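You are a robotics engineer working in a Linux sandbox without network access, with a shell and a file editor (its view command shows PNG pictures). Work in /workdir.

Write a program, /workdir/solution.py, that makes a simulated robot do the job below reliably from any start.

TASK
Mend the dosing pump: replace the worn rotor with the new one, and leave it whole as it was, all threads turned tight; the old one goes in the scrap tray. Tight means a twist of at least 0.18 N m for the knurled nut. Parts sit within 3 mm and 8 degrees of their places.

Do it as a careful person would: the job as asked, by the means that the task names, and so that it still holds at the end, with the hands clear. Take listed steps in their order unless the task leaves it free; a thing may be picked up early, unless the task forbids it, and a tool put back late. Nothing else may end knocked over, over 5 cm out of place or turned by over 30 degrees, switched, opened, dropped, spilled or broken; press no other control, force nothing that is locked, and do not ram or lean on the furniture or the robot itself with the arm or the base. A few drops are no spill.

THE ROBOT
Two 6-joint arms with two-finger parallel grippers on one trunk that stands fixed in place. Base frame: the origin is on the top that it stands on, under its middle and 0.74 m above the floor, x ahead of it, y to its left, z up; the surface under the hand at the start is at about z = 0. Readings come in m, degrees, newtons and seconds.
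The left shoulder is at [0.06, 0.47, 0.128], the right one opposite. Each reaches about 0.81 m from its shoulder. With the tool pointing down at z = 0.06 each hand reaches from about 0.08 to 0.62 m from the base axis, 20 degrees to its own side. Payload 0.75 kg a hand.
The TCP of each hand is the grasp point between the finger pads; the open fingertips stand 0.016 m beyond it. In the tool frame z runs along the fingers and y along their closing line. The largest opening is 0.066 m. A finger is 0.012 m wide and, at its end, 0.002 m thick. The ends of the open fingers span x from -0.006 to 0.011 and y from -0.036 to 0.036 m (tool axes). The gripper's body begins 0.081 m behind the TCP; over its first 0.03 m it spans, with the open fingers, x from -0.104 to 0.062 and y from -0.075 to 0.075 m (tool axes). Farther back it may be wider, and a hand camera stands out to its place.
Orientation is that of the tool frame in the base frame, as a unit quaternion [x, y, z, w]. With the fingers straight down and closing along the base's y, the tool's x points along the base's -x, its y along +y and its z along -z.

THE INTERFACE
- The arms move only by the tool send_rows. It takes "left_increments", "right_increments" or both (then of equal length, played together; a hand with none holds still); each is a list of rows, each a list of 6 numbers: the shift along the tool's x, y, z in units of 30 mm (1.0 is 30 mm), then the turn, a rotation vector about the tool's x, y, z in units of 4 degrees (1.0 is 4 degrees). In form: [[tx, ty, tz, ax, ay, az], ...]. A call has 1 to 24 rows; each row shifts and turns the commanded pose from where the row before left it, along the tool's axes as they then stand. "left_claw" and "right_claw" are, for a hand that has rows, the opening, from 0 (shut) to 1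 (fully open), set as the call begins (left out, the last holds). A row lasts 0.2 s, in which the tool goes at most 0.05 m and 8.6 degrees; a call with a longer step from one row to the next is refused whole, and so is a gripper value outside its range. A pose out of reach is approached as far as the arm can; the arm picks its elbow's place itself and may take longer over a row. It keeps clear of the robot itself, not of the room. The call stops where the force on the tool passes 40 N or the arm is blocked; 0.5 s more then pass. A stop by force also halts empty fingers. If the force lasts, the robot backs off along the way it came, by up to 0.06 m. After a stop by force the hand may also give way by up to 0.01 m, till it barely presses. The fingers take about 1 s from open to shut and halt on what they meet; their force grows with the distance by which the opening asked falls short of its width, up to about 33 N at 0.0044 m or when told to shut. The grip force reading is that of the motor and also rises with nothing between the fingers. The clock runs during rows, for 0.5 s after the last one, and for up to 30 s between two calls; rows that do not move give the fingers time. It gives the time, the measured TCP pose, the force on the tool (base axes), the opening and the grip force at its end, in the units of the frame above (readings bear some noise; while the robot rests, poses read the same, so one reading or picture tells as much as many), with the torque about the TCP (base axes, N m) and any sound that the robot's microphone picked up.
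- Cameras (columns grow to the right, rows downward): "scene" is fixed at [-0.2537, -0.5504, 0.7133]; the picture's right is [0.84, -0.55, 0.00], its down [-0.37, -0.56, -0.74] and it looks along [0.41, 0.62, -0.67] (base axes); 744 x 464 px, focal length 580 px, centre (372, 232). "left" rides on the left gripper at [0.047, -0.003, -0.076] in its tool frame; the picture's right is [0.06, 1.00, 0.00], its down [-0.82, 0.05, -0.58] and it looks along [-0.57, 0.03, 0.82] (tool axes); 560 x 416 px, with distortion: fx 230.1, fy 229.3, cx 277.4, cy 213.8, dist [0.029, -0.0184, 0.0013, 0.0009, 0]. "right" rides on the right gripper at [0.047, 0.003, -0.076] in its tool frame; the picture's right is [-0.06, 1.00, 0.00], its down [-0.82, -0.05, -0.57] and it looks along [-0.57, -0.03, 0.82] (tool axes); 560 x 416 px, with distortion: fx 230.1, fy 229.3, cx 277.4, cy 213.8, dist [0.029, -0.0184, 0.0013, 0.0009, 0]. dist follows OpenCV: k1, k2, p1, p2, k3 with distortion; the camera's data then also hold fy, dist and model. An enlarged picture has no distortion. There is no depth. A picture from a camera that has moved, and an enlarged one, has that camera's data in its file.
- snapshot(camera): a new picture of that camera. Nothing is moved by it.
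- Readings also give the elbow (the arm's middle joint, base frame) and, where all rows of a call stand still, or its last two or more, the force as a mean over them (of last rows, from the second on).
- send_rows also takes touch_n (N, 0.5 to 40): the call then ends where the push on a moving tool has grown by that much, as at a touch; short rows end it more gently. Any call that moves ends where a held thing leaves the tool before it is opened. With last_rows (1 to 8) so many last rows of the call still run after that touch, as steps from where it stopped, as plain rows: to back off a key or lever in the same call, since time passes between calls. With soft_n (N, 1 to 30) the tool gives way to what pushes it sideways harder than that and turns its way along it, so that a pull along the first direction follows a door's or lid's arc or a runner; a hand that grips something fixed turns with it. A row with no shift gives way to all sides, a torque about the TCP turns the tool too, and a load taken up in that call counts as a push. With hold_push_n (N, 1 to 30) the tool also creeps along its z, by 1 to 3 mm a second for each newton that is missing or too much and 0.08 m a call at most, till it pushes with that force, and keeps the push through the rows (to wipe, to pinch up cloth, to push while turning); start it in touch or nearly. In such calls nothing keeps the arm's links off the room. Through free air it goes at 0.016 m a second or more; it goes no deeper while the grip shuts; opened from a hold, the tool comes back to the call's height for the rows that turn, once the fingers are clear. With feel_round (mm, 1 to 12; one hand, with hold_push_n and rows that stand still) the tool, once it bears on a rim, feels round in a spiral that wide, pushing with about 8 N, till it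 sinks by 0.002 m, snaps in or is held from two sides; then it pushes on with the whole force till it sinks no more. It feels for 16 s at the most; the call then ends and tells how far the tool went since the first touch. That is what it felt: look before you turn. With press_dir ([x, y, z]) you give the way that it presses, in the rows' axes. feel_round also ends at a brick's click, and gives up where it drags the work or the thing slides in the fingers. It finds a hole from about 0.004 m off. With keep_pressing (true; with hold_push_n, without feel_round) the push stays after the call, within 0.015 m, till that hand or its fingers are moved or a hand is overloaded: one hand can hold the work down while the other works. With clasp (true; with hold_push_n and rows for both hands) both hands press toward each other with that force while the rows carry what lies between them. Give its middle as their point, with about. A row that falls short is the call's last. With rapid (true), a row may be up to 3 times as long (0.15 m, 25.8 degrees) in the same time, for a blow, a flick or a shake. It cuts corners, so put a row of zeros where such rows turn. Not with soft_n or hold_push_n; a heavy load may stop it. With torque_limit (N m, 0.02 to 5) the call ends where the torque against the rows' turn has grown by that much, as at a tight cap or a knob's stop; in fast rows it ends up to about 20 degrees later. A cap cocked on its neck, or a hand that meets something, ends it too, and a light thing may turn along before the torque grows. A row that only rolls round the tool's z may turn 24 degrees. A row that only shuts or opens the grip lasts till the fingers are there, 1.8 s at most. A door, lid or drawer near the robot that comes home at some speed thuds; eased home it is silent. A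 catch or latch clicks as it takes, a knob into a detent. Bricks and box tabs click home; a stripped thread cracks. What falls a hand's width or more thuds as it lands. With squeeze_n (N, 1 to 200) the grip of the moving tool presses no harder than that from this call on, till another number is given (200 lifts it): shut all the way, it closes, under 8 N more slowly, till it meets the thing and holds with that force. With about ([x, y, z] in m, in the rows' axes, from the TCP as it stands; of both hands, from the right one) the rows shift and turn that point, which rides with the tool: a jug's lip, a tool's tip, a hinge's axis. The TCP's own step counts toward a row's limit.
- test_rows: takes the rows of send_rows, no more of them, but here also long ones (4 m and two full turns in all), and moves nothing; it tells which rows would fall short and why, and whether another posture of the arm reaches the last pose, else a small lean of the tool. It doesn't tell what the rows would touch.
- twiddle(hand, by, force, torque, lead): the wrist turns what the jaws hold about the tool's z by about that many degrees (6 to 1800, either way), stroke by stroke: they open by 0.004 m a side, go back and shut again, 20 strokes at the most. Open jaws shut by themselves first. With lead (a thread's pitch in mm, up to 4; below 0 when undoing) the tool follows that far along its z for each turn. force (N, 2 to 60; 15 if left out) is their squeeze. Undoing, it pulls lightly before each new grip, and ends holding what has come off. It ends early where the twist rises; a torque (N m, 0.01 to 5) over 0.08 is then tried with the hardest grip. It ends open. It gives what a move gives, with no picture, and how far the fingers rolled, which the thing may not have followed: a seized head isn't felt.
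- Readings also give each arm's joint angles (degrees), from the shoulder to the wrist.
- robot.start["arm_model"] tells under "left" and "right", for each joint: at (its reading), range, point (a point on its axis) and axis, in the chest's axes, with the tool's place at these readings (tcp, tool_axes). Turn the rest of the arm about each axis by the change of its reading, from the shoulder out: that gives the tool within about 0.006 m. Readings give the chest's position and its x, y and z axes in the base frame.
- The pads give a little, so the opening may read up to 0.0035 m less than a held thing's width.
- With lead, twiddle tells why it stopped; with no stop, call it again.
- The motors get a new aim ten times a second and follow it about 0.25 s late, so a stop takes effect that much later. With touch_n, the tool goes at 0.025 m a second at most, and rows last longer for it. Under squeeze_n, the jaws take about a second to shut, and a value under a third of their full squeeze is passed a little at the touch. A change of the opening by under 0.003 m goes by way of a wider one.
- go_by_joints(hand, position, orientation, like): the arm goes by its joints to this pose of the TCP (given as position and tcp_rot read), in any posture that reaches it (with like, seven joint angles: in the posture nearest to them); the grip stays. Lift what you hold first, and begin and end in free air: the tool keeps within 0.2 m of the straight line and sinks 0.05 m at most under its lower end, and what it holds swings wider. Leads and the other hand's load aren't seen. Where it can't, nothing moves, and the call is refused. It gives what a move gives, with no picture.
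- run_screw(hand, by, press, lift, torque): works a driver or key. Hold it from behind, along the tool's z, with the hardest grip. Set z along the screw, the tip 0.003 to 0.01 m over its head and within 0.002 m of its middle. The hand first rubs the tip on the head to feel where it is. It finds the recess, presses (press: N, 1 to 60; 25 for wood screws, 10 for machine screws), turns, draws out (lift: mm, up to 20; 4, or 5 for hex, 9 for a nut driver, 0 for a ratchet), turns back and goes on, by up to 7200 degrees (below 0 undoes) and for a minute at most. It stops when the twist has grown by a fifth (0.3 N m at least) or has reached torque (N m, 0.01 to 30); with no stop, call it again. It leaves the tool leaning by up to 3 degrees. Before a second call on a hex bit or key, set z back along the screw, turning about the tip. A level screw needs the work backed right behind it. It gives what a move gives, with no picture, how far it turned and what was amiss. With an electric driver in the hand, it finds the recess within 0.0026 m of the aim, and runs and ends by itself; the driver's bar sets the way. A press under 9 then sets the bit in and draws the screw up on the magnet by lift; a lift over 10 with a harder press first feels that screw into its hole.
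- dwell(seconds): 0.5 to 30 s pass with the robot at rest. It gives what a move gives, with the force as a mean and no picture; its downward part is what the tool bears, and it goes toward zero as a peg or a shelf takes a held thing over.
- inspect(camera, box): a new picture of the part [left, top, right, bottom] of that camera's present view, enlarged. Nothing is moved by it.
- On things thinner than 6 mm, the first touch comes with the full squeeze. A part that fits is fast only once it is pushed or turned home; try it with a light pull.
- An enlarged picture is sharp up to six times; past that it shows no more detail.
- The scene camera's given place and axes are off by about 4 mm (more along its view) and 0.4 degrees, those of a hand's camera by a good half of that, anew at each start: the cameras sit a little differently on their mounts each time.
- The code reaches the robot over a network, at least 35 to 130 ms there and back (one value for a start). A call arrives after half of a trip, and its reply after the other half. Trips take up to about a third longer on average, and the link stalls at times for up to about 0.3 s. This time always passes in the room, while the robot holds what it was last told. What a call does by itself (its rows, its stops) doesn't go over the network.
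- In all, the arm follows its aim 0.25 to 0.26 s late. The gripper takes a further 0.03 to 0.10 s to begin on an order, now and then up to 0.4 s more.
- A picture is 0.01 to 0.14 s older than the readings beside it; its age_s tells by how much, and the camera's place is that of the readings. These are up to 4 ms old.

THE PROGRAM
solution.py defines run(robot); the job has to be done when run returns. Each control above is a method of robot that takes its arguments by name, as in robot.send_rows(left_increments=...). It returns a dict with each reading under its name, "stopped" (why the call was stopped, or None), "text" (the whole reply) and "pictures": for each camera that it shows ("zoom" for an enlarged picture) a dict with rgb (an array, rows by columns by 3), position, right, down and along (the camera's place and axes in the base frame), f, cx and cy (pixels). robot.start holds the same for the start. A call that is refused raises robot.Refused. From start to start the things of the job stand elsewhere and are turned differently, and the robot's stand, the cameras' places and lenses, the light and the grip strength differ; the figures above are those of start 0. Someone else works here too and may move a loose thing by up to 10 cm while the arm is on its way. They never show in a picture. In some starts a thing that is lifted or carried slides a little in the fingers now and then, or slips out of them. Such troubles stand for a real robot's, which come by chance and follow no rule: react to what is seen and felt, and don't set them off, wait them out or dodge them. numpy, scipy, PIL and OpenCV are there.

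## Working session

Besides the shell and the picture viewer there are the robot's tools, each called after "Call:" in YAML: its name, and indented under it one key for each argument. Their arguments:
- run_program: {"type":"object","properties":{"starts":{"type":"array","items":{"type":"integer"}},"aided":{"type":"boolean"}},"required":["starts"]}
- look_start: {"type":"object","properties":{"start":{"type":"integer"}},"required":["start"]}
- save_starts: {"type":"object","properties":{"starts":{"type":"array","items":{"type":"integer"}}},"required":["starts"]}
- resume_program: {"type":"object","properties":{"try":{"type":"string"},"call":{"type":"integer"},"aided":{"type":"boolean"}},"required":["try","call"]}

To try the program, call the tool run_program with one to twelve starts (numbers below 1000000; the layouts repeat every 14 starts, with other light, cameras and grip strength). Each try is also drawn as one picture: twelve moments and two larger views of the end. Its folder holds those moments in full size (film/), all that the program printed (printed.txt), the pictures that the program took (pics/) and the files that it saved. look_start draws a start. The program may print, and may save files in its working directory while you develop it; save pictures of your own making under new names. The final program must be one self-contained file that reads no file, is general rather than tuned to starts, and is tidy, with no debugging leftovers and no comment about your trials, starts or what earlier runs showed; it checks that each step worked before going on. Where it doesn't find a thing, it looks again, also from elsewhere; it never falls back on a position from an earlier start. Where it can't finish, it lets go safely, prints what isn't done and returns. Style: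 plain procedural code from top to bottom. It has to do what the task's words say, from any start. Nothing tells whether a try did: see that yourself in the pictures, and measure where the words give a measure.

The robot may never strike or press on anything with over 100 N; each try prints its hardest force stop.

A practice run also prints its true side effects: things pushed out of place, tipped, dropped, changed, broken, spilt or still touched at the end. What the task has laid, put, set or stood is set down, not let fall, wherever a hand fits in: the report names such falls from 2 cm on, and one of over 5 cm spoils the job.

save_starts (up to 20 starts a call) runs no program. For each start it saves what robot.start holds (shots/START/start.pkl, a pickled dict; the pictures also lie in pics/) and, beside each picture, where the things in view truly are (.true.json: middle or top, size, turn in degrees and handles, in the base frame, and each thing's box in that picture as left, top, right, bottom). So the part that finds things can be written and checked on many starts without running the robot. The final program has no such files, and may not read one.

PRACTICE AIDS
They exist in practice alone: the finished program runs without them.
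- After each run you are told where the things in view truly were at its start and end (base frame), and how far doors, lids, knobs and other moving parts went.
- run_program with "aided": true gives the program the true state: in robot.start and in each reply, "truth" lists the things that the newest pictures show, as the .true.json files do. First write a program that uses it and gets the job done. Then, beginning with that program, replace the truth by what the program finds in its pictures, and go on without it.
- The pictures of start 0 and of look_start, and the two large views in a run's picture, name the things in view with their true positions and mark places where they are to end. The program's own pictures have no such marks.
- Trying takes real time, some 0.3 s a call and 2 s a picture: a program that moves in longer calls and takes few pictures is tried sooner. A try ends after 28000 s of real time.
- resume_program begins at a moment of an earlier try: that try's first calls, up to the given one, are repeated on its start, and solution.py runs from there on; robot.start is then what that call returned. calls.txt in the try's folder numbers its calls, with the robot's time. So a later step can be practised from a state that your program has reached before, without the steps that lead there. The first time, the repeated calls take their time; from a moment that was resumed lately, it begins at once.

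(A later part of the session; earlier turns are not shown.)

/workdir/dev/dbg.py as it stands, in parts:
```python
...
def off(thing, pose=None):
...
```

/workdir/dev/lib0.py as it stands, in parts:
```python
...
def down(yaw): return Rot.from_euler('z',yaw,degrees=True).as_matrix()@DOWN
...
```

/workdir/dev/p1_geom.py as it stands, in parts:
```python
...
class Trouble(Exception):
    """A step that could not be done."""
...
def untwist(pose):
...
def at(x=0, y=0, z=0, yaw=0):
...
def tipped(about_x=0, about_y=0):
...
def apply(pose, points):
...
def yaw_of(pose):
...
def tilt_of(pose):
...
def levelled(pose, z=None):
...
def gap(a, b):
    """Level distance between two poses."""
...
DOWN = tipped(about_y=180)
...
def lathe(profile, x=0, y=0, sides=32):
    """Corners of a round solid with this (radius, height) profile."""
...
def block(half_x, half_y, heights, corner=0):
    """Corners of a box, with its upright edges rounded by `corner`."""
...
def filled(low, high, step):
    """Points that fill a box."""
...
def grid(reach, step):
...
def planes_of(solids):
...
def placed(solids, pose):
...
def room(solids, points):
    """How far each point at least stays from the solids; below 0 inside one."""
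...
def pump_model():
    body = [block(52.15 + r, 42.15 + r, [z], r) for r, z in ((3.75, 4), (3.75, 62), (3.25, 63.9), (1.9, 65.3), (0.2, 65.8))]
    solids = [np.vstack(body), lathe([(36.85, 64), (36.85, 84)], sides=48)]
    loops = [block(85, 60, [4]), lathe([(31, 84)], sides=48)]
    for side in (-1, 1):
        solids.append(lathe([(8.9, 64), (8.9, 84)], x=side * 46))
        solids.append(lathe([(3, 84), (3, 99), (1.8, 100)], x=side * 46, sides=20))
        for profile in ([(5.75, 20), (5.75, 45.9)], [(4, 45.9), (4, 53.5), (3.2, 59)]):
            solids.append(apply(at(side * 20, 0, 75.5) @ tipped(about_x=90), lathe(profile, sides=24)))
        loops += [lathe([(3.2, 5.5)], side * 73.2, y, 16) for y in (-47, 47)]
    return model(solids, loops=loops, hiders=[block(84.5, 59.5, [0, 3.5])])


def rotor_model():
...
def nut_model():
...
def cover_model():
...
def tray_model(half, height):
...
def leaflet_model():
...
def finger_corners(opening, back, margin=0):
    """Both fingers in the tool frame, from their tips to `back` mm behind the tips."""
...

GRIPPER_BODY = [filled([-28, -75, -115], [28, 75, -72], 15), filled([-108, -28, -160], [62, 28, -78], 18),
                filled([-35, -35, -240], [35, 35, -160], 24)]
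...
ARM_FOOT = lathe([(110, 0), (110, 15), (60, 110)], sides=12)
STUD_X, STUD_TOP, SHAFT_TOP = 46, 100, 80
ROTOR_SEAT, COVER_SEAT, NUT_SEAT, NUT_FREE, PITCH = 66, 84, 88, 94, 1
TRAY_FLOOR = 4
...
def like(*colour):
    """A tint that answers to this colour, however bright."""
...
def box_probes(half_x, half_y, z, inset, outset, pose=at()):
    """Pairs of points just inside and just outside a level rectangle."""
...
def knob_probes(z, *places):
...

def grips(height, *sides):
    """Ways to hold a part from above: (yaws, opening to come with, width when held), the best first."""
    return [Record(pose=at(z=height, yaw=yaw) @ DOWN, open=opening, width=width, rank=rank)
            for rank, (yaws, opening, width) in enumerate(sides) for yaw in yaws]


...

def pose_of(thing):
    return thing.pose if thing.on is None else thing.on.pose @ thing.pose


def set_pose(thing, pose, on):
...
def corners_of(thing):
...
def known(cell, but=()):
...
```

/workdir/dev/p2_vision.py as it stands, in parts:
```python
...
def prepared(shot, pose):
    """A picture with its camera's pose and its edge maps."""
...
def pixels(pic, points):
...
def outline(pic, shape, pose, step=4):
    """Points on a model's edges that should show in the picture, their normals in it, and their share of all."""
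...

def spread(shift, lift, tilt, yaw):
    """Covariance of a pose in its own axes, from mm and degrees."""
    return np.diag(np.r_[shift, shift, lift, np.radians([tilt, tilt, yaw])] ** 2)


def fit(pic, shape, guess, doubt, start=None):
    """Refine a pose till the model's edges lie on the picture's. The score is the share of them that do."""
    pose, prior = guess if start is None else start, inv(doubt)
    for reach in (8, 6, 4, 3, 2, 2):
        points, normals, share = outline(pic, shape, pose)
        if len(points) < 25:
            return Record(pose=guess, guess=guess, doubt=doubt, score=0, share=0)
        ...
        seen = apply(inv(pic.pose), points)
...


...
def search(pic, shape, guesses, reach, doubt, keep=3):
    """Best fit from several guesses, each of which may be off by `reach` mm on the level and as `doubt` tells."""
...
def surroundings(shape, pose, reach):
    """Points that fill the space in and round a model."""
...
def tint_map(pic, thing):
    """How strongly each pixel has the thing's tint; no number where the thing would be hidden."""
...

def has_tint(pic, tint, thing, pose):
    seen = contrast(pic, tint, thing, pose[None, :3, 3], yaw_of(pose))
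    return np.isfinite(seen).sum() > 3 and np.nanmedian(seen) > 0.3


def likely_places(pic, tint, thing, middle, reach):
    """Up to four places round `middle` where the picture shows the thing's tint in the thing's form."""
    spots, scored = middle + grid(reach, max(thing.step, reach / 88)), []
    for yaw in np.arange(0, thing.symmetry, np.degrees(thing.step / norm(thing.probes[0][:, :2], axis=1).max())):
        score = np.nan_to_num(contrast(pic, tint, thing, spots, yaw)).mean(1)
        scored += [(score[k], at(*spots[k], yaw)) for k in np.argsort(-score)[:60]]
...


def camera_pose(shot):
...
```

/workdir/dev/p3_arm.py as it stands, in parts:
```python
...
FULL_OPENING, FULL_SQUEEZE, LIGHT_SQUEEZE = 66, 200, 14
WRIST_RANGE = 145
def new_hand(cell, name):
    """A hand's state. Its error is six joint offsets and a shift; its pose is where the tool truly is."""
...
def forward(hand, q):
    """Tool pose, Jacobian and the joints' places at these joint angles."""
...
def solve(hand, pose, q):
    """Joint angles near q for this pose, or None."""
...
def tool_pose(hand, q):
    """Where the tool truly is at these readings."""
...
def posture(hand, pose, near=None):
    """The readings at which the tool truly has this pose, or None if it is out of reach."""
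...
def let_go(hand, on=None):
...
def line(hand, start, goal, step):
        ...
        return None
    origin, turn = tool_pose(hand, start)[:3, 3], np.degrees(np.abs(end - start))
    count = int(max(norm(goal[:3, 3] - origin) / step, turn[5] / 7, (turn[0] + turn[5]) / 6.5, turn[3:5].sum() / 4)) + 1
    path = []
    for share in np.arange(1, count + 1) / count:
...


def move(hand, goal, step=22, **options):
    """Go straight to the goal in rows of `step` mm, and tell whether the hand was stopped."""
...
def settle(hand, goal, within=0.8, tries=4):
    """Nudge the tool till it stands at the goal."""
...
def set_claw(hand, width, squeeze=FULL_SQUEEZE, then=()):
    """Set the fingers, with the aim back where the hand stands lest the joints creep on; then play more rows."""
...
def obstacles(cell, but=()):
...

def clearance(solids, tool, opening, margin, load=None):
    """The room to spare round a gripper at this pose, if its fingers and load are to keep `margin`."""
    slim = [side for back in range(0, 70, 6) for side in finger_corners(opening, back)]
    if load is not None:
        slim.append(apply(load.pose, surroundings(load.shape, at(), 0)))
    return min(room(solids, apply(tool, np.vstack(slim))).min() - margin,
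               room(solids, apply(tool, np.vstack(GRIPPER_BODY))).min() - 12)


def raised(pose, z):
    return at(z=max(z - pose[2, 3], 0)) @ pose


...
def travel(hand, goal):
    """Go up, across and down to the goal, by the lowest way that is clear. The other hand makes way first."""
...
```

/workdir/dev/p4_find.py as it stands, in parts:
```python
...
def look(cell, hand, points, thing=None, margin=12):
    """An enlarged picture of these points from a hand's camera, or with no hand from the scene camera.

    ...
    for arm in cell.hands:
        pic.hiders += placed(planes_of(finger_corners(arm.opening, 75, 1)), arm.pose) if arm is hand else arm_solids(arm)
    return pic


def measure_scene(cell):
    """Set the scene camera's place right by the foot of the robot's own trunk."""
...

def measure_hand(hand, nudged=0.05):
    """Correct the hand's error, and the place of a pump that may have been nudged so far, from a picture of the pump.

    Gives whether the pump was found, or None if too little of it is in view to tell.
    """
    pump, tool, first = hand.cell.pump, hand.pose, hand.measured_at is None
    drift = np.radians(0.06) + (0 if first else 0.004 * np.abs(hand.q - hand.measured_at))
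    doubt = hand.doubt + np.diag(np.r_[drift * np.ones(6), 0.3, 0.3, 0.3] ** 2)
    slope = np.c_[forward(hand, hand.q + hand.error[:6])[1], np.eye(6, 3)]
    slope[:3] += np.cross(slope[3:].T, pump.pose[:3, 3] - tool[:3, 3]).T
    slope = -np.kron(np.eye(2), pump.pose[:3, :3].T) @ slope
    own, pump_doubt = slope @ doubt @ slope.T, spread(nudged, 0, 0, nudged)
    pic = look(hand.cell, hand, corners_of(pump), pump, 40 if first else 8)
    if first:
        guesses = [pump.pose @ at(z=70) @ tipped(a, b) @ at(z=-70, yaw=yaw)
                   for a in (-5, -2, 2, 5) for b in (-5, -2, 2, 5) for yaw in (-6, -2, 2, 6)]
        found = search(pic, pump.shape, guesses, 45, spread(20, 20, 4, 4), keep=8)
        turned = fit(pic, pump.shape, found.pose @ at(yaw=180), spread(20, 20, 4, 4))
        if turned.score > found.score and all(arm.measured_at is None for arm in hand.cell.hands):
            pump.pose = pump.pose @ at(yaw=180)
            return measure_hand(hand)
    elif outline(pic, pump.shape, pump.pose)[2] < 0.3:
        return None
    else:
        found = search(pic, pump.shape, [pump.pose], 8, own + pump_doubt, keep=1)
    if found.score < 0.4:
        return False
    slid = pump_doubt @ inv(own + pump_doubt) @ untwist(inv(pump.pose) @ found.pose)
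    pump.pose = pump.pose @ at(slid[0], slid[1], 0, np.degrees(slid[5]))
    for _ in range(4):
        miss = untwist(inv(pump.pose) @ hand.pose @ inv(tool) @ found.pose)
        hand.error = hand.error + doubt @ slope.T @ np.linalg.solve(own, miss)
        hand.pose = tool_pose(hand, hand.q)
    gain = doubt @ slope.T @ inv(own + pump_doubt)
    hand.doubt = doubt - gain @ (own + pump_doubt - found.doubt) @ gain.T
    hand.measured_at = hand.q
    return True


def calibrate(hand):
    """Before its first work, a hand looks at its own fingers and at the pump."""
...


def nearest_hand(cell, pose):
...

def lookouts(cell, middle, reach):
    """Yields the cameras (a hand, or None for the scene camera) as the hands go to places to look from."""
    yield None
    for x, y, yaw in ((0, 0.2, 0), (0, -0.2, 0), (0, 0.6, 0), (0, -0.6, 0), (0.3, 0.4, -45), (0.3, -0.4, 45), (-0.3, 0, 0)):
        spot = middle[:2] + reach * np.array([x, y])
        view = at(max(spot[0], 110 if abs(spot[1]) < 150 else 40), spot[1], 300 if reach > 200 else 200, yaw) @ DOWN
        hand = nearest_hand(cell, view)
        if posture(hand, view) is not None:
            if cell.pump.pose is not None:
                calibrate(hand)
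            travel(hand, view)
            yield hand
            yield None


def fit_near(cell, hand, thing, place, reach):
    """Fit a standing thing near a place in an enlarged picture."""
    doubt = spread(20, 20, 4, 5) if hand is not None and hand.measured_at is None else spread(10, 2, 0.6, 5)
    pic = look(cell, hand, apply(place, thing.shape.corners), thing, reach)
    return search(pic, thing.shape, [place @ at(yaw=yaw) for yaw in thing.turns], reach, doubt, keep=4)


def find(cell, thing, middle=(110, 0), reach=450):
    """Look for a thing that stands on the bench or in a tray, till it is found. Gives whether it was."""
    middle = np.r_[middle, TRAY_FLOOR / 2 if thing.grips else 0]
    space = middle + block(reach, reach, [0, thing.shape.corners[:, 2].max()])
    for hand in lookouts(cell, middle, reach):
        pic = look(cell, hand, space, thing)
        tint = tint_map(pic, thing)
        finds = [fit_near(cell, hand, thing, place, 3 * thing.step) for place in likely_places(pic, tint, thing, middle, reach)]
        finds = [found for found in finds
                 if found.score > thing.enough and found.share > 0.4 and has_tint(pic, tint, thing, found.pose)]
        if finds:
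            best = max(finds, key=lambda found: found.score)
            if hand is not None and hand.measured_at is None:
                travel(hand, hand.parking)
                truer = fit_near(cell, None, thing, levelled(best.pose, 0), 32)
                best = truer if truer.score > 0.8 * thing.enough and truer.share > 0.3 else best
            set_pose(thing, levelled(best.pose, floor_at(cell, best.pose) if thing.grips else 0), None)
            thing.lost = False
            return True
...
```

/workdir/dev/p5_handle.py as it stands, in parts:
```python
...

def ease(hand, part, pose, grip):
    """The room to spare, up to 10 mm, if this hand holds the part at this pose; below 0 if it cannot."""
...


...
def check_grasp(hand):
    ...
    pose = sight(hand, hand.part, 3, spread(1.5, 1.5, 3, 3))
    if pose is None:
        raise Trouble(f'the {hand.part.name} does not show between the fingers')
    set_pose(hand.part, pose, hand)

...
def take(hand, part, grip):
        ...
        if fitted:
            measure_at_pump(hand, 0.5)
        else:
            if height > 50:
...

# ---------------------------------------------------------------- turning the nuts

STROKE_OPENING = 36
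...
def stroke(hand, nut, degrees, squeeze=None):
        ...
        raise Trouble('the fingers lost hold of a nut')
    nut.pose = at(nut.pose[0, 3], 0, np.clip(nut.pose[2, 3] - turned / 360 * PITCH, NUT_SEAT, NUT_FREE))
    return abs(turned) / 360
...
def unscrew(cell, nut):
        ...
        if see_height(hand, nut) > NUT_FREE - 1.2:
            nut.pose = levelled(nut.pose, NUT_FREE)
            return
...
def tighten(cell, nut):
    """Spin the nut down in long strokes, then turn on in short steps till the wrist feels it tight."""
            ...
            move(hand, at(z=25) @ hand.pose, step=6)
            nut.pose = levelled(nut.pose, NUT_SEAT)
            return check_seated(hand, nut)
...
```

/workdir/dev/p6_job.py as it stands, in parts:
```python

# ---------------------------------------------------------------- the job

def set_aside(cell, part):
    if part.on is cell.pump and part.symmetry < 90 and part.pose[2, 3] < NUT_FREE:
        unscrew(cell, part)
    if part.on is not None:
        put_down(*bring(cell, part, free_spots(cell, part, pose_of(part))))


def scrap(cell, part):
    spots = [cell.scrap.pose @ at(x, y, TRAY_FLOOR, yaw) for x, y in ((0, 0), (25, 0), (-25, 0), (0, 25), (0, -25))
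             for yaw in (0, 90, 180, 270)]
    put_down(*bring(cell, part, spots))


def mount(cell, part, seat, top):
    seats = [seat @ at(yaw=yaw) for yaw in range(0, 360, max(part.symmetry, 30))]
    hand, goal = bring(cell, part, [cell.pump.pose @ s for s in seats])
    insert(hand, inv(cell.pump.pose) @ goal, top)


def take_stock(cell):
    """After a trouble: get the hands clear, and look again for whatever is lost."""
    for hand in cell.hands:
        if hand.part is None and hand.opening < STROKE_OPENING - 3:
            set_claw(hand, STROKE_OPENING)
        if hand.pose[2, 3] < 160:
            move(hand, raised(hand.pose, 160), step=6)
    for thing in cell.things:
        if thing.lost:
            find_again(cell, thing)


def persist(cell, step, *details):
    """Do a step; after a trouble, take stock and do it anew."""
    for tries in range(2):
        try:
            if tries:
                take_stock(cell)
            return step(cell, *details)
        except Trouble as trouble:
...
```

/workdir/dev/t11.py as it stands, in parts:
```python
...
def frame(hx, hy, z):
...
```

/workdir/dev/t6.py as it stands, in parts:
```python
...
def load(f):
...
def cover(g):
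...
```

```bash
cd /workdir/dev; cat sub.py; python3 - <<'E'
def sub(path,a,b):
    s=open(path).read(); assert s.count(a)==1,(path,a,s.count(a)); open(path,'w').write(s.replace(a,b))
def between(path,a,b,new):
    s=open(path).read(); i=s.index(a); j=s.index(b,i) if b else len(s); open(path,'w').write(s[:i]+new+s[j:])
g='p1_geom.py'
sub(g,"lathe([(36.85, 64), (36.85, 84)], sides=48)","lathe([(36.85, 66), (36.85, 84)], sides=48)")
sub(g,"lathe([(8.9, 64), (8.9, 84)]","lathe([(8.9, 66), (8.9, 84)]")
sub(g,'''GRIPPER_BODY = [''','''def own_solids(opening):
    """What of its own gripper a hand's camera sees: the fingers and their carriers."""
    carrier = block(26, 28, [-78, -42]) + [0, opening / 2 + 42, 0]
    return planes_of([*finger_corners(opening, 75, 1), carrier, carrier * [1, -1, 1]])


GRIPPER_BODY = [''')
between(g,"def grips(","def pose_of(",'''def upright_grip(height, yaw, opening, width, rank=0):
    """A way to hold a standing part from above: the opening to come with, and the width when held."""
    return Record(pose=at(z=height, yaw=yaw) @ DOWN, open=opening, width=width, rank=rank, lean=0)


def leaning_grips(height, leans, opening, width):
    """Ways to hold a part with the fingertips across its x axis, leaning about that axis."""
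    return [Record(pose=at(z=height, yaw=90) @ tipped(about_y=side * lean) @ DOWN @ at(x=-3.5, z=-12),
                   open=opening, width=width, rank=3, lean=lean) for lean in leans for side in (-1, 1)]


def thing(name, shape, tint, probes, step, symmetry, turns, enough=0.45, grips=(), seat=None, on=None):
    """A thing of the job. Its pose is given on the pump or hand that it is `on`, else in the base frame.

    It is sought every `step` mm and over `symmetry` degrees for a place where its tint is stronger at
    the inner probes than at the outer ones. There, its edges are fitted from each of `turns` on.
    """
    return Record(name=name, shape=shape, tint=tint, probes=probes, step=step, symmetry=symmetry, turns=sorted(turns, key=abs),
                  enough=enough, grips=grips, seat=seat, on=on, pose=None if on is None else seat, lost=False,
                  round=symmetry < 90, topples=any(grip.lean for grip in grips))


def list_things(cell):
    near = (-6, -3, 0, 3, 6)
    cell.pump = thing('pump', pump_model(), dark, knob_probes(NUT_SEAT + 26, -STUD_X, STUD_X), 4, 180,
                      np.add.outer([0, 180], near).ravel(), 0.36)
    face = at(0, -22.25, 132.5) @ tipped(about_x=60.7)
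    cell.leaflet = thing('leaflet', leaflet_model(), bright, box_probes(210, 152, 0, 12, 14, face), 12, 360, near, 0.6)
    cell.scrap = thing('scrap tray', tray_model(74.5, 29), like(210, 72, 68), box_probes(75, 75, 15, 14, 18), 8, 90, near)
    cell.spares = thing('spares tray', tray_model(99.5, 13), like(235, 195, 62), box_probes(100, 100, 7, 12, 14), 8, 90, near)
    rotor = dict(shape=rotor_model(), probes=box_probes(16, 6, 18, 4, 14), step=4, symmetry=180, turns=(-14, -7, 0, 7, 14),
                 enough=0.4, seat=at(z=ROTOR_SEAT),
                 grips=[upright_grip(34, 0, 30, 11), upright_grip(37, 90, 38, 20.5, 1),
                        *leaning_grips(25, (55, 90), 38, 20.5), *leaning_grips(8, (125, 140, 180), 58, 43)])
    cell.new = thing('new rotor', tint=like(70, 115, 205), **rotor)
    cell.worn = thing('worn rotor', tint=like(150, 115, 80), on=cell.pump, **rotor)
    cell.cover = thing('cover', cover_model(), bluish, box_probes(57, 38, 3, 6, 6), 4, 180, near, 0.36,
                       [upright_grip(22, 90, 56, 39), upright_grip(22, 0, 56, 39, 1)], at(z=COVER_SEAT), cell.pump)
    grips = [upright_grip(28, 0, 40, 25), *leaning_grips(26, (35, 55, 90), 42, 25), *leaning_grips(8, (125, 140, 180), 38, 13)]
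    cell.nuts = [thing('nut', nut_model(), dark, knob_probes(26, 0), 4, 30, range(-15, 15, 4), 0.42, grips,
                       at(x, 0, NUT_FREE), cell.pump) for x in (STUD_X, -STUD_X)]
    for nut in cell.nuts:
        nut.pose = levelled(nut.seat, NUT_SEAT)
    cell.parts = [cell.new, cell.worn, cell.cover, *cell.nuts]
    cell.things = [cell.pump, cell.leaflet, cell.scrap, cell.spares, *cell.parts]


def resting(part, quarters):
    """The pose of a part on the ground, toppled by so many quarter turns: 0 stands, 1 lies, 2 is upside down."""
    corners = apply(tipped(about_x=90 * quarters), part.shape.corners)
    return at(0, -(corners[:, 1].min() + corners[:, 1].max()) / 2, -corners[:, 2].min()) @ tipped(about_x=90 * quarters)


def toppled(part):
    return round(tilt_of(pose_of(part)) / 90)


''')
v='p2_vision.py'
between(v,"def spread(","def fit(",'''def spread(shift, lift, tilt, yaw, pose=at()):
    """Covariance of a pose in its own axes, from mm and degrees along and about level and upright axes."""
    axes = np.kron(np.eye(2), pose[:3, :3])
    return axes.T @ np.diag(np.r_[shift, shift, lift, np.radians([tilt, tilt, yaw])] ** 2) @ axes


''')
between(v,"def has_tint(","def likely_places(",'''def has_tint(pic, tint, thing, pose):
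    """Whether the tint is stronger within the outline of the thing at this pose than round it."""
    hull = cv2.convexHull(pixels(pic, apply(pose, thing.shape.corners)).clip(-9999, 9999).astype(np.int32))
    within = cv2.fillConvexPoly(np.zeros(tint.shape, np.uint8), hull, 1)
    width = 2 * int(np.sqrt(within.sum()) / 6) + 5
    inner, outer = (tint[(mask > 0) & np.isfinite(tint)] for mask in (within, cv2.dilate(within, np.ones((width, width))) - within))
    return min(len(inner), len(outer)) > 9 and np.percentile(inner, 70) - np.median(outer) > 0.25


''')
a='p3_arm.py'
between(a,"    origin, turn = tool_pose(hand, start)[:3, 3]","    path = []",'''    poses = [tool_pose(hand, q) for q in np.linspace(start, end, 9)]
    origin, turn = poses[0][:3, 3], 8 * max(norm(untwist(inv(a) @ b)[3:]) for a, b in zip(poses, poses[1:]))
    count = int(max(norm(goal[:3, 3] - origin) / step, np.degrees(turn) / 5.5, np.degrees(np.abs(end - start).max()) / 7)) + 1
''')
between(a,"def clearance(","def raised(",'''def clearance(solids, tool, opening, margin, load=None):
    """The room to spare round a gripper at this pose, if its fingers and load are to keep `margin`."""
    slim = [side for back in range(0, 70, 6) for side in finger_corners(opening, back)]
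    if load is not None:
        slim.append(apply(load.pose, surroundings(load.shape, at(), 0)))
    body = apply(tool, np.vstack(GRIPPER_BODY))
    return min(room(solids, apply(tool, np.vstack(slim))).min() - margin, room(solids, body).min() - 12, body[:, 2].min() - 12)


''')
f='p4_find.py'
sub(f,"placed(planes_of(finger_corners(arm.opening, 75, 1)), arm.pose) if","placed(own_solids(arm.opening), arm.pose) if")
between(f,"def measure_hand(","def calibrate(",'''def measure_hand(hand, nudged=0.05):
    """Correct the hand's error, and the place of a pump that may have been nudged so far, from a picture of the pump.

    The unknowns are the hand's nine errors and a passing tilt of the tool that is not kept.
    Gives whether the pump was found, or None if too little of it is in view to tell.
    """
    pump, tool, first = hand.cell.pump, hand.pose, hand.measured_at is None
    drift = np.radians(0.06) + (0 if first else 0.004 * np.abs(hand.q - hand.measured_at))
    doubt = np.pad(hand.doubt, (0, 3)) + np.diag(np.r_[drift * np.ones(6), [0.5] * 3, np.radians([0.35] * 3)] ** 2)
    slope = np.c_[forward(hand, hand.q + hand.error[:6])[1], np.eye(6)]
    slope[:3] += np.cross(slope[3:].T, pump.pose[:3, 3] - tool[:3, 3]).T
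    slope = -np.kron(np.eye(2), pump.pose[:3, :3].T) @ slope
    own, pump_doubt = slope @ doubt @ slope.T, spread(nudged, 0, 0, nudged)
    pic = look(hand.cell, hand, corners_of(pump), pump, 40 if first else 8)
    if first:
        guesses = [pump.pose @ at(z=70) @ tipped(a, b) @ at(z=-70, yaw=yaw)
                   for a in (-5, -2, 2, 5) for b in (-5, -2, 2, 5) for yaw in (-6, -2, 2, 6)]
        found = search(pic, pump.shape, guesses, 45, spread(12, 12, 3, 3), keep=8)
        turned = search(pic, pump.shape, [found.pose @ at(yaw=180)], 2, spread(12, 12, 3, 3), keep=1)
        if turned.score > found.score + 0.01 and all(arm.measured_at is None for arm in hand.cell.hands):
            pump.pose, found = pump.pose @ at(yaw=180), turned
            slope = np.kron(np.eye(2), at(yaw=180)[:3, :3]) @ slope
            own = slope @ doubt @ slope.T
    elif outline(pic, pump.shape, pump.pose)[2] < 0.3:
        return None
    else:
        found = search(pic, pump.shape, [pump.pose @ at(yaw=nudged * k) for k in (0, -1, 1)], 7 + 2 * nudged, own + pump_doubt, 2)
    if found.score < 0.42:
        return False
    slid = pump_doubt @ inv(own + pump_doubt) @ untwist(inv(pump.pose) @ found.pose)
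    pump.pose = pump.pose @ at(slid[0], slid[1], 0, np.degrees(slid[5]))
    error, change = hand.error, np.zeros(12)
    for _ in range(4):
        miss = untwist(inv(pump.pose) @ hand.pose @ inv(tool) @ found.pose) - slope[:, 9:] @ change[9:]
        change += doubt @ slope.T @ np.linalg.solve(own, miss)
        hand.error = error + change[:9]
        hand.pose = tool_pose(hand, hand.q)
    gain = doubt @ slope.T @ inv(own + pump_doubt)
    hand.doubt = (doubt - gain @ (own + pump_doubt - found.doubt) @ gain.T)[:9, :9]
    hand.measured_at = hand.q
    return True


def measure_at_pump(hand, nudged=0.5):
    if measure_hand(hand, nudged) is False and measure_hand(hand, 7) is False:
        hand.cell.pump.lost = True
        raise Trouble('the pump is not where it was')


''')
between(f,"def lookouts(",None,'''def lookouts(cell, middle, reach):
    """Yields the cameras (a hand, or None for the scene camera) as the hands go to places to look from."""
    yield None
    for x, y, yaw in ((0, 0.2, 0), (0, -0.2, 0), (0, 0.6, 0), (0, -0.6, 0), (0.3, 0.4, -45), (0.3, -0.4, 45), (-0.3, 0, 0)):
        spot = middle[:2] + reach * np.array([x, y])
        view = at(max(spot[0], 110 if abs(spot[1]) < 150 else 40), spot[1], 300 if reach > 200 else 200, yaw) @ DOWN
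        hand = nearest_hand(cell, view)
        if posture(hand, view) is not None and clearance(obstacles(cell, [hand.part]), view, FULL_OPENING, 12) > 0:
            if cell.pump.pose is not None and not cell.pump.lost:
                calibrate(hand)
            travel(hand, view)
            yield hand
            yield None


def unspun(part, pose, like_this):
    """The pose of a round part, turned back about its own axis to where it was."""
    return pose @ at(yaw=-yaw_of(inv(like_this) @ pose)) if part.round else pose


def fit_near(cell, hand, thing, place, reach):
    """Fit a thing that rests near a place in an enlarged picture. A lost part may have toppled."""
    doubt = spread(20, 20, 4, 5) if hand is not None and hand.measured_at is None else spread(10, 3, 0.6, 5)
    may_lie = thing.lost and thing.topples
    pic = look(cell, hand, apply(place, thing.shape.corners), thing, 50 if may_lie else reach)
    turns = range(0, 180, 10) if may_lie and not thing.round else thing.turns
    finds = [search(pic, thing.shape, [place @ at(yaw=yaw) for yaw in turns], reach, doubt, keep=4)]
    for quarters in (1, 2) if may_lie else ():
        rest = resting(thing, quarters)
        guesses = [place @ at(yaw=yaw) @ rest for yaw in range(0, 360, 10)]
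        finds.append(search(pic, thing.shape, guesses, 2 * reach, spread(10, 3, 8 if quarters == 1 else 1, 8, rest), keep=6))
        finds[-1].pose = unspun(thing, finds[-1].pose, finds[-1].guess)
    return max(finds, key=merit)


def find(cell, thing, middle=(110, 0), reach=450, looks=15):
    """Look for a thing that rests on the bench or in a tray, till it is found. Gives whether it was."""
    middle = np.r_[middle, TRAY_FLOOR / 2 if thing.grips else 0]
    space = middle + block(reach, reach, [0, thing.shape.corners[:, 2].max()])
    for _, hand in zip(range(looks), lookouts(cell, middle, reach)):
        if hand is None and thing.lost and thing.topples and reach < 200:
            continue
        pic = look(cell, hand, space, thing)
        tint = tint_map(pic, thing)
        finds = [fit_near(cell, hand, thing, place, 3 * thing.step) for place in likely_places(pic, tint, thing, middle, reach)]
        finds = [found for found in finds
                 if found.score > thing.enough and found.share > 0.4 and has_tint(pic, tint, thing, found.pose)]
        if finds:
            best = max(finds, key=merit)
            if hand is not None and hand.measured_at is None:
                travel(hand, hand.parking)
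                truer = fit_near(cell, None, thing, levelled(best.pose, 0), 32)
                best = truer if truer.score > 0.8 * thing.enough and truer.share > 0.3 else best
            floor = floor_at(cell, best.pose) if thing.grips else 0
            set_pose(thing, best.pose if tilt_of(best.pose) > 45 else levelled(best.pose, floor), None)
            return True
    return False


def floor_at(cell, pose):
    """The height of what a part at this place stands on."""
    return TRAY_FLOOR if any(tray.pose is not None and in_tray(tray, pose) for tray in (cell.scrap, cell.spares)) else 0


def in_tray(tray, pose):
    return np.abs((inv(tray.pose) @ pose)[:2, 3]).max() < tray.shape.corners.max()


def sight(hand, part, reach, doubt):
    """The pose at which a hand's camera sees a part that is about where it was thought to be, or None."""
    pose = pose_of(part)
    turns = part.turns if reach > 5 or part.round else [0]
    guesses = [pose @ at(yaw=yaw) for yaw in turns]
    found = search(look(hand.cell, hand, corners_of(part), part, 15 + 2 * reach), part.shape, guesses, reach, doubt)
    return unspun(part, found.pose, pose) if found.score > part.enough else None


def seated(cell, part):
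    return (part.on is cell.pump and gap(part.pose, part.seat) < 2.5 and part.pose[2, 3] < part.seat[2, 3] + 2.5
            and tilt_of(part.pose) < 5)


def see_on_pump(hand, part, reach, doubt):
    """Gives whether a part shows about its place on the pump, and notes its pose if it sits askew."""
    measure_at_pump(hand, 1.5)
    pose, expected = sight(hand, part, reach, doubt), part.pose
    if pose is not None:
        set_pose(part, pose, hand.cell.pump)
        if seated(hand.cell, part):
            part.pose = expected
    return pose is not None


def find_at_seat(cell, part):
    """Look whether a lost part lies at its seat on the pump."""
    height = np.clip(pose_of(part)[2, 3], NUT_SEAT, NUT_FREE - 1) if part.round else part.seat[2, 3]
    part.on, part.pose = cell.pump, levelled(part.seat, height)
    hand = nearest_hand(cell, pose_of(part))
    calibrate(hand)
    set_claw(hand, FULL_OPENING)
    travel(hand, at(*pose_of(part)[:2, 3], height + 85) @ DOWN)
    return see_on_pump(hand, part, 4, spread(1, 2, 2, 3)) or see_on_pump(hand, part, 12, spread(5, 9, 10, 12))


def find_pump_again(cell):
    """Look for the pump by its edges alone, since its nuts may be off."""
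    pump = cell.pump
    for hand in lookouts(cell, pump.pose[:3, 3], 140):
        pic = look(cell, hand, surroundings(pump.shape, pump.pose, 100), pump)
        guesses = [pump.pose @ at(yaw=yaw) for yaw in sorted(range(-52, 53, 4), key=abs)]
        rough = search(pic, pump.shape, guesses, 110, spread(10, 3, 0.6, 4), keep=8)
        found = fit_near(cell, hand, pump, levelled(rough.pose, 0), 20)
        if found.score > pump.enough and found.share > 0.4:
            pump.pose = levelled(found.pose, 0) @ at(yaw=180 * ((inv(pump.pose) @ found.pose)[0, 0] < 0))
            return True
    return False


def find_again(cell, thing):
    """Look for a lost thing: at its seat if it was lost there, round the place where it was, then all over the bench."""
    last, was = pose_of(thing), (thing.on, thing.pose)
    try:
        if thing is cell.pump:
            found = find_pump_again(cell)
        else:
            found = last[2, 3] > 50 and gap(last, cell.pump.pose @ thing.seat) < 30 and find_at_seat(cell, thing)
            if not found:
                thing.on = thing.pose = None
                found = find(cell, thing, last[:2, 3], 140) or find(cell, thing)
        if not found:
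            raise Trouble(f'the {thing.name} is not to be seen')
        thing.lost = False
    finally:
        if thing.lost:
            thing.on, thing.pose = was


def survey(cell):
    for hand in cell.hands:
        if move(hand, hand.parking):
            raise Trouble(f'the {hand.name} hand was stopped on its way')
    measure_scene(cell)
    for thing, needed in ((cell.leaflet, False), (cell.pump, True), (cell.spares, False), (cell.scrap, True), (cell.new, True)):
        if not find(cell, thing, looks=15 if needed else 5) and needed:
            raise Trouble(f'the {thing.name} is not to be seen')
''')
h='p5_handle.py'
between(h,"def ease(","# ---------------------------------------------------------------- turning the nuts",'''def ease(hand, pose, grip, solids):
    """The room to spare, up to 10 mm, if this hand holds a part at this pose; below 0 if it cannot."""
    tool = pose @ grip.pose
    if tool[2, 2] > -0.5 or abs(tool[2, 1]) > 0.25 or gap(tool @ at(z=-150), hand.foot) > 560:
        return -np.inf
    spare = min(clearance(solids, tool, grip.open, 1), 10)
    q = posture(hand, tool) if spare > 0 else None
    if q is None or posture(hand, raised(tool, max(tool[2, 3] + 50, 150)), q) is None:
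        return -np.inf
    swing, bend, turn = np.degrees(np.abs(q[3:]))
    joints = forward(hand, q + hand.error[:6])[2]
    if turn > WRIST_RANGE or swing > 70 or bend < 25 or room(solids, np.linspace(joints[2], joints[4], 9)).min() < 40:
        return -np.inf
    return spare * (1 - turn / 1000)


def best_hold(hand, part, pose, grip, solids):
    """Of the poses that look alike, the one at which the part is easiest to hold with this grip, and that ease."""
    if pose[2, 3] > 50 and grip.lean:
        return -np.inf, pose
    alike = [pose @ at(yaw=yaw) for yaw in range(0, 360, part.symmetry)]
    return max(((ease(hand, p, grip, solids), p) for p in alike), key=lambda hold: hold[0])


def in_the_way(cell, part, pose):
    return obstacles(cell, [part, cell.pump] if pose[2, 3] > 50 else [part])


def ways_to_hold(cell, part):
    """The hands and grips that can take the part where it is, or the one that holds it, the best first."""
    for hand in cell.hands:
        if hand.part is part:
            return [Record(hand=hand, grip=Record(**{**vars(hand.grip), 'pose': inv(part.pose)}))]
    ways, solids = [], in_the_way(cell, part, pose_of(part))
    for hand in cell.hands:
        for grip in part.grips:
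            spare, pose = best_hold(hand, part, pose_of(part), grip, solids)
            cost = 5 * grip.rank - spare + gap(hand.foot, pose) / 50 + tilt_of(pose @ grip.pose @ DOWN) / 10
            if spare > 0:
                ways.append(Record(hand=hand, grip=grip, start=pose, cost=cost))
    return sorted(ways, key=lambda way: way.cost)


def plan(cell, part, ways, goals, spare=0):
    """The first goal to which one of these ways brings the part, and that way; or None."""
    solids = in_the_way(cell, part, goals[0]) if goals else None
    for goal in goals:
        for way in ways:
            room_left, pose = best_hold(way.hand, part, goal, way.grip, solids)
            if room_left > spare:
                return way, pose
    return None


def free_spots(cell, part, near, quarters=0):
    """Poses with room for the part to rest, in the spares tray or on the bench between the known things, the best first."""
    ground = [corners_of(t) for t in known(cell, cell.parts)] + [apply(hand.foot, ARM_FOOT) for hand in cell.hands]
    bench = ConvexHull(np.vstack(ground)[:, :2]).equations
    solids = obstacles(cell, [part]) + planes_of([corners_of(cell.scrap)])
    if part.round and cell.cover.on is cell.pump and cell.worn.on is cell.pump:
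        for kept in free_spots(cell, cell.cover, cell.pump.pose)[:1]:
            solids += placed(cell.cover.shape.bulk, kept)
    tall = obstacles(cell, [cell.pump, *cell.parts]) + placed(planes_of([block(60, 40, [0, 120])]), cell.pump.pose)
    rest = resting(part, quarters)
    plan_view = apply(rest, part.shape.corners)[:, :2]
    base = filled([*plan_view.min(0), 3], [*plan_view.max(0), 3], 19)

    def inland(points):
        return -(points[:, :2] @ bench[:, :2].T + bench[:, 2]).max(1)

    def free(points):
        return np.minimum(room(solids, points), inland(points))

    spots = near[:3, 3] * [1, 1, 0] + grid(360, 10)
    spots = spots[free(spots + [0, 0, 3]) > plan_view.max(0).min() + 5]
    strain = np.min([np.abs(norm(spots - hand.foot[:3, 3], axis=1) - 350).clip(130) + max(gap(hand.foot, near), 480)
                     for hand in cell.hands], axis=0)
    ample = (room(tall, spots + [0, 0, 105]).clip(0, 120) + inland(spots).clip(0, 100)
             + spots[:, 0].clip(None, 60) + norm(spots, axis=1).clip(0, 190))
    costs = norm(spots - near[:3, 3], axis=1) / 15 + (strain - ample) / 4
    yaws = [yaw_of(cell.pump.pose) + turn for turn in range(0, 360 if quarters == 1 else part.symmetry, 30)]
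    if part is cell.cover and cell.spares.pose is not None:
        yaws += [yaw_of(cell.spares.pose), yaw_of(cell.spares.pose) + 90]
    scored = []
    for yaw in yaws:
        spare = free((apply(at(yaw=yaw), base) + spots[:, None]).reshape(-1, 3)).reshape(len(spots), len(base)).min(1)
        cost = np.where(spare > 5, costs - spare.clip(None, 26) - 6 * spare.clip(None, 12), np.inf)
        while len(scored) < 400 * (yaws.index(yaw) + 1) / len(yaws) and np.isfinite(cost).any():
            spot = spots[cost.argmin()]
            scored.append((cost.min(), at(*spot[:2], floor_at(cell, at(*spot)), yaw) @ rest))
            cost[norm(spots - spot, axis=1) < 25] = np.inf
    return [pose for _, pose in sorted(scored, key=lambda entry: entry[0])]


# ---------------------------------------------------------------- handling

def check_grasp(hand):
    """See how the part lies in the fingers, in which it may have slid."""
    for reach, doubt in ((3, spread(1.5, 1.5, 3, 3)), (10, spread(4, 5, 10, 10))):
        pose = sight(hand, hand.part, reach, doubt)
        if pose is not None:
            return set_pose(hand.part, pose, hand)


def see_resting(hand, part, reach):
    """See where a part rests on the bench or in a tray."""
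    lies = toppled(part) == 1
    pose = sight(hand, part, reach, spread(reach / 3, 1 + reach / 7, 6 if lies else 0.5, reach / 2 + 4 * lies, part.pose))
    if pose is None:
        part.lost = True
        raise Trouble(f'the {part.name} is not where it was')
    part.pose = pose if toppled(part) else levelled(pose)


def take(part, way):
    """Take a part and lift it clear, unless the hand has it already."""
    hand, grip = way.hand, way.grip
    if hand.part is part:
        return
    fitted = part.on is hand.cell.pump
    set_pose(part, way.start, part.on)
    calibrate(hand)
    set_claw(hand, grip.open)
    for height, reach in ((55, 14), (22, 4), (0, 3)):
        goal = at(z=height) @ pose_of(part) @ grip.pose
        if height > 50:
            travel(hand, goal)
        elif move(hand, goal, step=6):
            raise Trouble(f'the hand met something on its way to the {part.name}')
        else:
            settle(hand, goal, 1.2 if height else 0.8)
        if fitted:
            measure_at_pump(hand)
        else:
            if height > 50:
                measure_hand(hand)
            see_resting(hand, part, reach)
    settle(hand, pose_of(part) @ grip.pose, 1.2, 2)
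    set_claw(hand, 0, LIGHT_SQUEEZE if fitted and part.round else FULL_SQUEEZE)
    if abs(hand.opening - grip.width) > 4:
        part.lost = True
        raise Trouble(f'the fingers did not get hold of the {part.name}')
    hand.part, hand.grip = part, grip
    set_pose(part, pose_of(part), hand)
    if move(hand, at(z=28) @ hand.pose, step=3.5) and hand.part is part:
        release(hand).lost = True
        raise Trouble(f'the {part.name} does not come away')
    set_claw(hand, 0)
    check_grasp(hand)


def release(hand, on=None):
    part = let_go(hand, on)
    set_claw(hand, hand.grip.open - 4)
    return part


def put_down(hand, goal):
    """Lower the held part till it rests, and let go of it."""
    part = hand.part

    def height():
        return pose_of(part)[2, 3] - goal[2, 3]

    travel(hand, at(z=28) @ goal @ inv(part.pose))
    measure_hand(hand)
    check_grasp(hand)
    settle(hand, at(z=12) @ goal @ inv(part.pose), 1.5, 3)
    for _ in range(5):
        before = height()
        touched = move(hand, at(z=-8) @ goal @ inv(part.pose), step=1, touch_n=8)
        if not touched or height() < -3 or (before - height() < 1.5 and height() < 7):
            break
    if height() > 7:
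        move(hand, at(z=30) @ hand.pose, step=6)
        hand.cell.taken.append(goal)
        raise Trouble(f'the {part.name} met something as it was set down')
    release(hand)
    part.pose = at(*(part.pose - goal)[:3, 3]) @ goal
    move(hand, at(z=40) @ hand.pose, step=6)
    see_resting(hand, part, 10 if toppled(part) else 5)


def insert(hand, seat, top):
    """Bring the held part down over a shaft or studs of this height, to its seat on the pump."""
    part, pump = hand.part, hand.cell.pump

    def goal(z):
        return pump.pose @ levelled(seat, z) @ inv(part.pose)

    def height():
        return pose_of(part)[2, 3]

    travel(hand, goal(top + 25))
    measure_at_pump(hand)
    for _ in range(5):
        move(hand, goal(top + 8), step=6)
        measure_at_pump(hand)
        check_grasp(hand)
        settle(hand, goal(top + 2.5), 0.7)
        move(hand, goal(top - 3.5), step=1.5)
        for _ in range(6):
            if height() > top - 2.2:
                move(hand, goal(height() - 0.5))
        if height() > top - 2.2:
            continue
        for _ in range(3):
            move(hand, goal(seat[2, 3] - 0.5), step=1.5)
            if height() < seat[2, 3] + 1:
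                break
        check_grasp(hand)
        if height() < seat[2, 3] + 2.5:
            release(hand, pump)
            part.pose = seat
            move(hand, at(z=25) @ hand.pose, step=6)
            return check_seated(hand, part)
    raise Trouble(f'the {part.name} does not go into its place')


def check_seated(hand, part):
    if not (see_on_pump(hand, part, 3, spread(1, 1.5, 2, 3)) and seated(hand.cell, part)):
        part.lost = True
        raise Trouble(f'the {part.name} does not sit in its place')


def bring(cell, part, goals):
    """Take the part for the first of these goals that can be reached, and give the hand and that goal.

    If no hand and grip suit both places, the part is first set down at a place between.
    """
    goals = [goal for goal in goals if goal[2, 3] > 50 or all(gap(goal, spot) > 20 for spot in cell.taken)]
    for _ in range(3):
        ways = ways_to_hold(cell, part)
        direct = plan(cell, part, ways, goals)
        if direct is not None:
            take(part, direct[0])
            return direct[0].hand, direct[1]
        onward = [Record(hand=hand, grip=grip) for hand in cell.hands for grip in part.grips]
        onward = [way for way in onward if plan(cell, part, [way], goals, 2)]
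        spots = free_spots(cell, part, at(cell.pump.pose[0, 3]), toppled(part))
        relays = (plan(cell, part, ways, [spot]) for spot in spots
                  if all(gap(spot, other) > 20 for other in cell.taken) and plan(cell, part, onward, [spot], 2))
        relay = next(filter(None, relays), None)
        if relay is None:
            break
        take(part, relay[0])
        put_down(relay[0].hand, relay[1])
    raise Trouble(f'no hand can take the {part.name} to its place')


''')
sub(h,"    measure_at_pump(hand, 0.5)\n    settle(hand, on_nut","    measure_at_pump(hand)\n    settle(hand, on_nut")
sub(h,"""    if pose is None:
        raise Trouble('a nut does not show on its stud')""","""    if pose is None:
        nut.lost = True
        raise Trouble('a nut does not show on its stud')""")
s=open(h).read().replace("at(nut.pose[0, 3], 0, np.clip(","levelled(nut.seat, np.clip(").replace("levelled(nut.pose, NUT_FREE)","nut.seat").replace("levelled(nut.pose, NUT_SEAT)","levelled(nut.seat, NUT_SEAT)"); open(h,'w').write(s)
open('p6_job.py','w').write('''

# ---------------------------------------------------------------- the job

def set_aside(cell, part):
    if part.on is cell.pump and part.round and part.pose[2, 3] < NUT_FREE - 0.01:
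        unscrew(cell, part)
    if part.on is not None:
        put_down(*bring(cell, part, free_spots(cell, part, pose_of(part), toppled(part))))


def scrap(cell, part):
    tray = cell.scrap

    def spots():
        return [tray.pose @ at(x, y, TRAY_FLOOR, yaw) @ resting(part, toppled(part))
                for x, y in ((0, 0), (25, 0), (-25, 0), (0, 25), (0, -25)) for yaw in (0, 90, 180, 270)]

    if part.on is None and in_tray(tray, part.pose):
        return
    hand, goal = bring(cell, part, spots())
    travel(hand, at(z=70) @ goal @ inv(part.pose))
    if sight(hand, tray, 15, spread(5, 3, 0.5, 4)) is None:
        tray.lost = True
        find_again(cell, tray)
        hand, goal = bring(cell, part, spots())
    put_down(hand, goal)


def mount(cell, part, top):
    """Put a part on its seat. If it has toppled, it is first set right, a quarter turn at a time."""
    if seated(cell, part):
        return
    for _ in range(2):
        if toppled(part):
            put_down(*bring(cell, part, free_spots(cell, part, pose_of(part), toppled(part) - 1)))
    hand, goal = bring(cell, part, [cell.pump.pose @ part.seat])
    insert(hand, inv(cell.pump.pose) @ goal, top)


def fasten(cell, nut):
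    mount(cell, nut, STUD_TOP)
    tighten(cell, nut)


def park(cell):
    """Set down what the hands hold, and take them clear of the work."""
    for hand in cell.hands:
        if hand.part is not None:
            put_down(*bring(cell, hand.part, free_spots(cell, hand.part, hand.pose, toppled(hand.part))))
    for hand in cell.hands:
        travel(hand, hand.parking)


def finish(cell):
    """Park, and see that the worn rotor is still in the scrap tray."""
    scrap(cell, cell.worn)
    park(cell)
    pic = look(cell, None, corners_of(cell.scrap), cell.worn)
    found = search(pic, cell.worn.shape, [pose_of(cell.worn)], 15, spread(8, 3, 2, 5))
    if found.share > 0.6 and found.score < 0.25:
        cell.worn.lost = True
        find_again(cell, cell.worn)
        scrap(cell, cell.worn)
        park(cell)


def get_clear(cell):
    """Open the hands that hold nothing, and lift both above the work."""
    for hand in cell.hands:
        if hand.pose[2, 3] < 155:
            if hand.part is None:
                set_claw(hand, max(hand.opening + 6, STROKE_OPENING))
            move(hand, raised(hand.pose, min(hand.pose[2, 3] + 90, 160)), step=6)


def persist(cell, step, *details):
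    """Do a step. After a trouble, get clear, look again for whatever is lost and do it anew. Gives the last trouble."""
    for tries in range(5):
        try:
            if tries:
                get_clear(cell)
            for thing in cell.things:
                if thing.lost:
                    find_again(cell, thing)
            return step(cell, *details)
        except (Trouble, cell.robot.Refused) as error:
            trouble = error
    return trouble


def run(robot):
    cell = Record(robot=robot, taken=[])
    cell.scene = prepared(robot.start['pictures']['scene'], camera_pose(robot.start['pictures']['scene']))
    cell.hands = [new_hand(cell, name) for name in ('left', 'right')]
    list_things(cell)
    steps = [('find the things', survey),
             ('take the first nut off', set_aside, cell.nuts[0]),
             ('take the second nut off', set_aside, cell.nuts[1]),
             ('take the cover off', set_aside, cell.cover),
             ('put the worn rotor in the scrap tray', scrap, cell.worn),
             ('fit the new rotor', mount, cell.new, SHAFT_TOP),
             ('fit the cover', mount, cell.cover, STUD_TOP),
             ('fit and tighten the first nut', fasten, cell.nuts[0]),
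             ('fit and tighten the second nut', fasten, cell.nuts[1]),
             ('get clear and check the scrap tray', finish)]
    for done, (_, step, *details) in enumerate(steps):
        trouble = persist(cell, step, *details)
        if trouble:
            for thing in cell.things:
                thing.lost = False
            persist(cell, get_clear)
            persist(cell, park)
            print(f'Stopped because {trouble}. Not done:', '; '.join(entry[0] for entry in steps[done:]))
            return
''')
E
cat mock.py
```

```text
def sub(f,a,b,n=1):
    s=open('/workdir/dev/'+f).read(); assert s.count(a)>=1,(f,a); assert n is None or s.count(a)==n,(f,a,s.count(a)); open('/workdir/dev/'+f,'w').write(s.replace(a,b))
def between(f,a,b,new):
    s=open('/workdir/dev/'+f).read(); i=s.index(a); j=s.index(b,i) if b else len(s); open('/workdir/dev/'+f,'w').write(s[:i]+new+s[j:])
exec(open('lib.py').read())
import sys,traceback
class Mock:
    Refused=Exception
    def __init__(s,n):
        s.start=shot(n); s.r=dict(s.start); s.clock=0; s.calls=0; s.cell=None; s.slow=0; s.worst=(99,'')
    def send_rows(s,**k):
        name=[n for n in('left','right') if n+'_increments' in k][0]; hand=[h for h in s.cell.hands if h.name==name][0]
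        rows=k[name+'_increments']; assert 1<=len(rows)<=24,len(rows)
        T=forward(hand,hand.q)[0]; q=hand.q
        for r in rows:
            r=np.array(r)*np.r_[[30]*3,[np.radians(4)]*3]
            assert norm(r[:3])<50 and (np.degrees(norm(r[3:]))<8.6 or norm(r[:5])==0 and np.degrees(abs(r[5]))<=24),r
            T=T@twist(r); q=solve(hand,T,q); assert q is not None
            c=room(fixed_solids(s.cell)+placed(s.cell.leaflet.shape.bulk,s.L['dosing pump leaflet']),apply(T,np.vstack(GRIPPER_BODY))).min()
            if c<s.worst[0]: s.worst=(round(c),fmt(T))
        s.clock+=.2*len(rows)+.6; s.calls+=1
        a=np.zeros(7); a[JOINTS]=np.degrees(q)
        s.r.update({name+'_position':T[:3,3]/1000,name+'_tcp_rot':Rotation.from_matrix(T[:3,:3]).as_quat(),name+'_joint angles':a,'stopped':None})
        if name+'_claw' in k:
            o=k[name+'_claw']*66
            if o==0:
                p=min(known(s.cell)[4:],key=lambda p:norm((pose_of(p)@p.grips[0].pose)[:3,3]-T[:3,3])+(99 if p is s.cell.worn and s.cell.cover.on is s.cell.pump else 0))
                g=min(p.grips,key=lambda g:norm(untwist(inv(pose_of(p)@g.pose)@T)[3:])); o=g.width
            s.r[name+'_opening']=o/1000
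        nut=min(s.cell.nuts,key=lambda n:gap(pose_of(n),T)) if s.cell.pump.pose is not None else None
        s.r[name+'_moment']=[0,0,0.5 if nut is not None and nut.on is s.cell.pump and nut.pose[2,3]<88.01 else 0.05]
        return dict(s.r)
def drive(hand,path,**o):
    for f in range(0,len(path),24): send(hand,rows_between(hand,[hand.q]+path[f:f+24]),**o); hand.aim=hand.q
    return False
_lt=list_things
def list_things(cell): cell.robot.cell=cell; _lt(cell)
def find(cell,t,*a):
    t.pose=cell.robot.L[{'pump':'dosing pump','leaflet':'dosing pump leaflet'}.get(t.name,t.name)]; return True
def measure_hand(hand,n=0): hand.measured_at=hand.q; return True
def measure_mount(h): return True
def measure_scene(c): pass
def sight(hand,part,*a): return pose_of(part)
_bring=bring
def bring(cell,part,goals):
    t=time.time(); hand,goal=_bring(cell,part,goals)
    LOG.append(f"{part.name.split()[0]}:{hand.name[0]}r{hand.grip.rank}y{yaw_of(hand.pose):.0f}>({goal[0,3]:.0f},{goal[1,3]:.0f},{goal[2,3]:.0f})y{yaw_of(goal@inv(part.pose)):.0f}"+(f' T{time.time()-t:.0f}' if time.time()-t>6 else '')); return hand,goal
_put=put_down
def put_down(hand,goal):
    if sys._getframe(1).f_code.co_name=='bring': LOG.append(f'RELAY {hand.name[0]} {fmt(goal)}')
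    EXTRA.append((apply(goal,hand.part.shape.corners),(0,160,0) if hand.name=='left' else (200,0,200))); _put(hand,goal)
_g=go_to_nut
def go_to_nut(*a):
    r=_g(*a)
    if a[2]<0: LOG.append(f'span{r[1]},{r[2]}')
    return r
_rel=release
def release(hand,on=None):
    p=_rel(hand,on); return p
for n in eval(sys.argv[1]):
    R=Mock(n); R.L=layout(n); LOG=[]; EXTRA=[]; t=time.time()
    try: run(R)
    except Exception as e: LOG.append(traceback.format_exc()[-500:] if not isinstance(e,Trouble) else 'TROUBLE '+str(e))
    print(n,f'{R.clock:.0f}s {R.calls}c real{time.time()-t:.0f} worst{R.worst}',' '.join(LOG),flush=True)
    if len(sys.argv)>2:
        import map as M
        cv2.imwrite(f'/tmp/map{n}.png',cv2.resize(cv2.putText(M.mapim(R.L,EXTRA),str(n),(5,25),0,.9,(0,0,0),2),None,fx=.7,fy=.7,interpolation=cv2.INTER_AREA))
```

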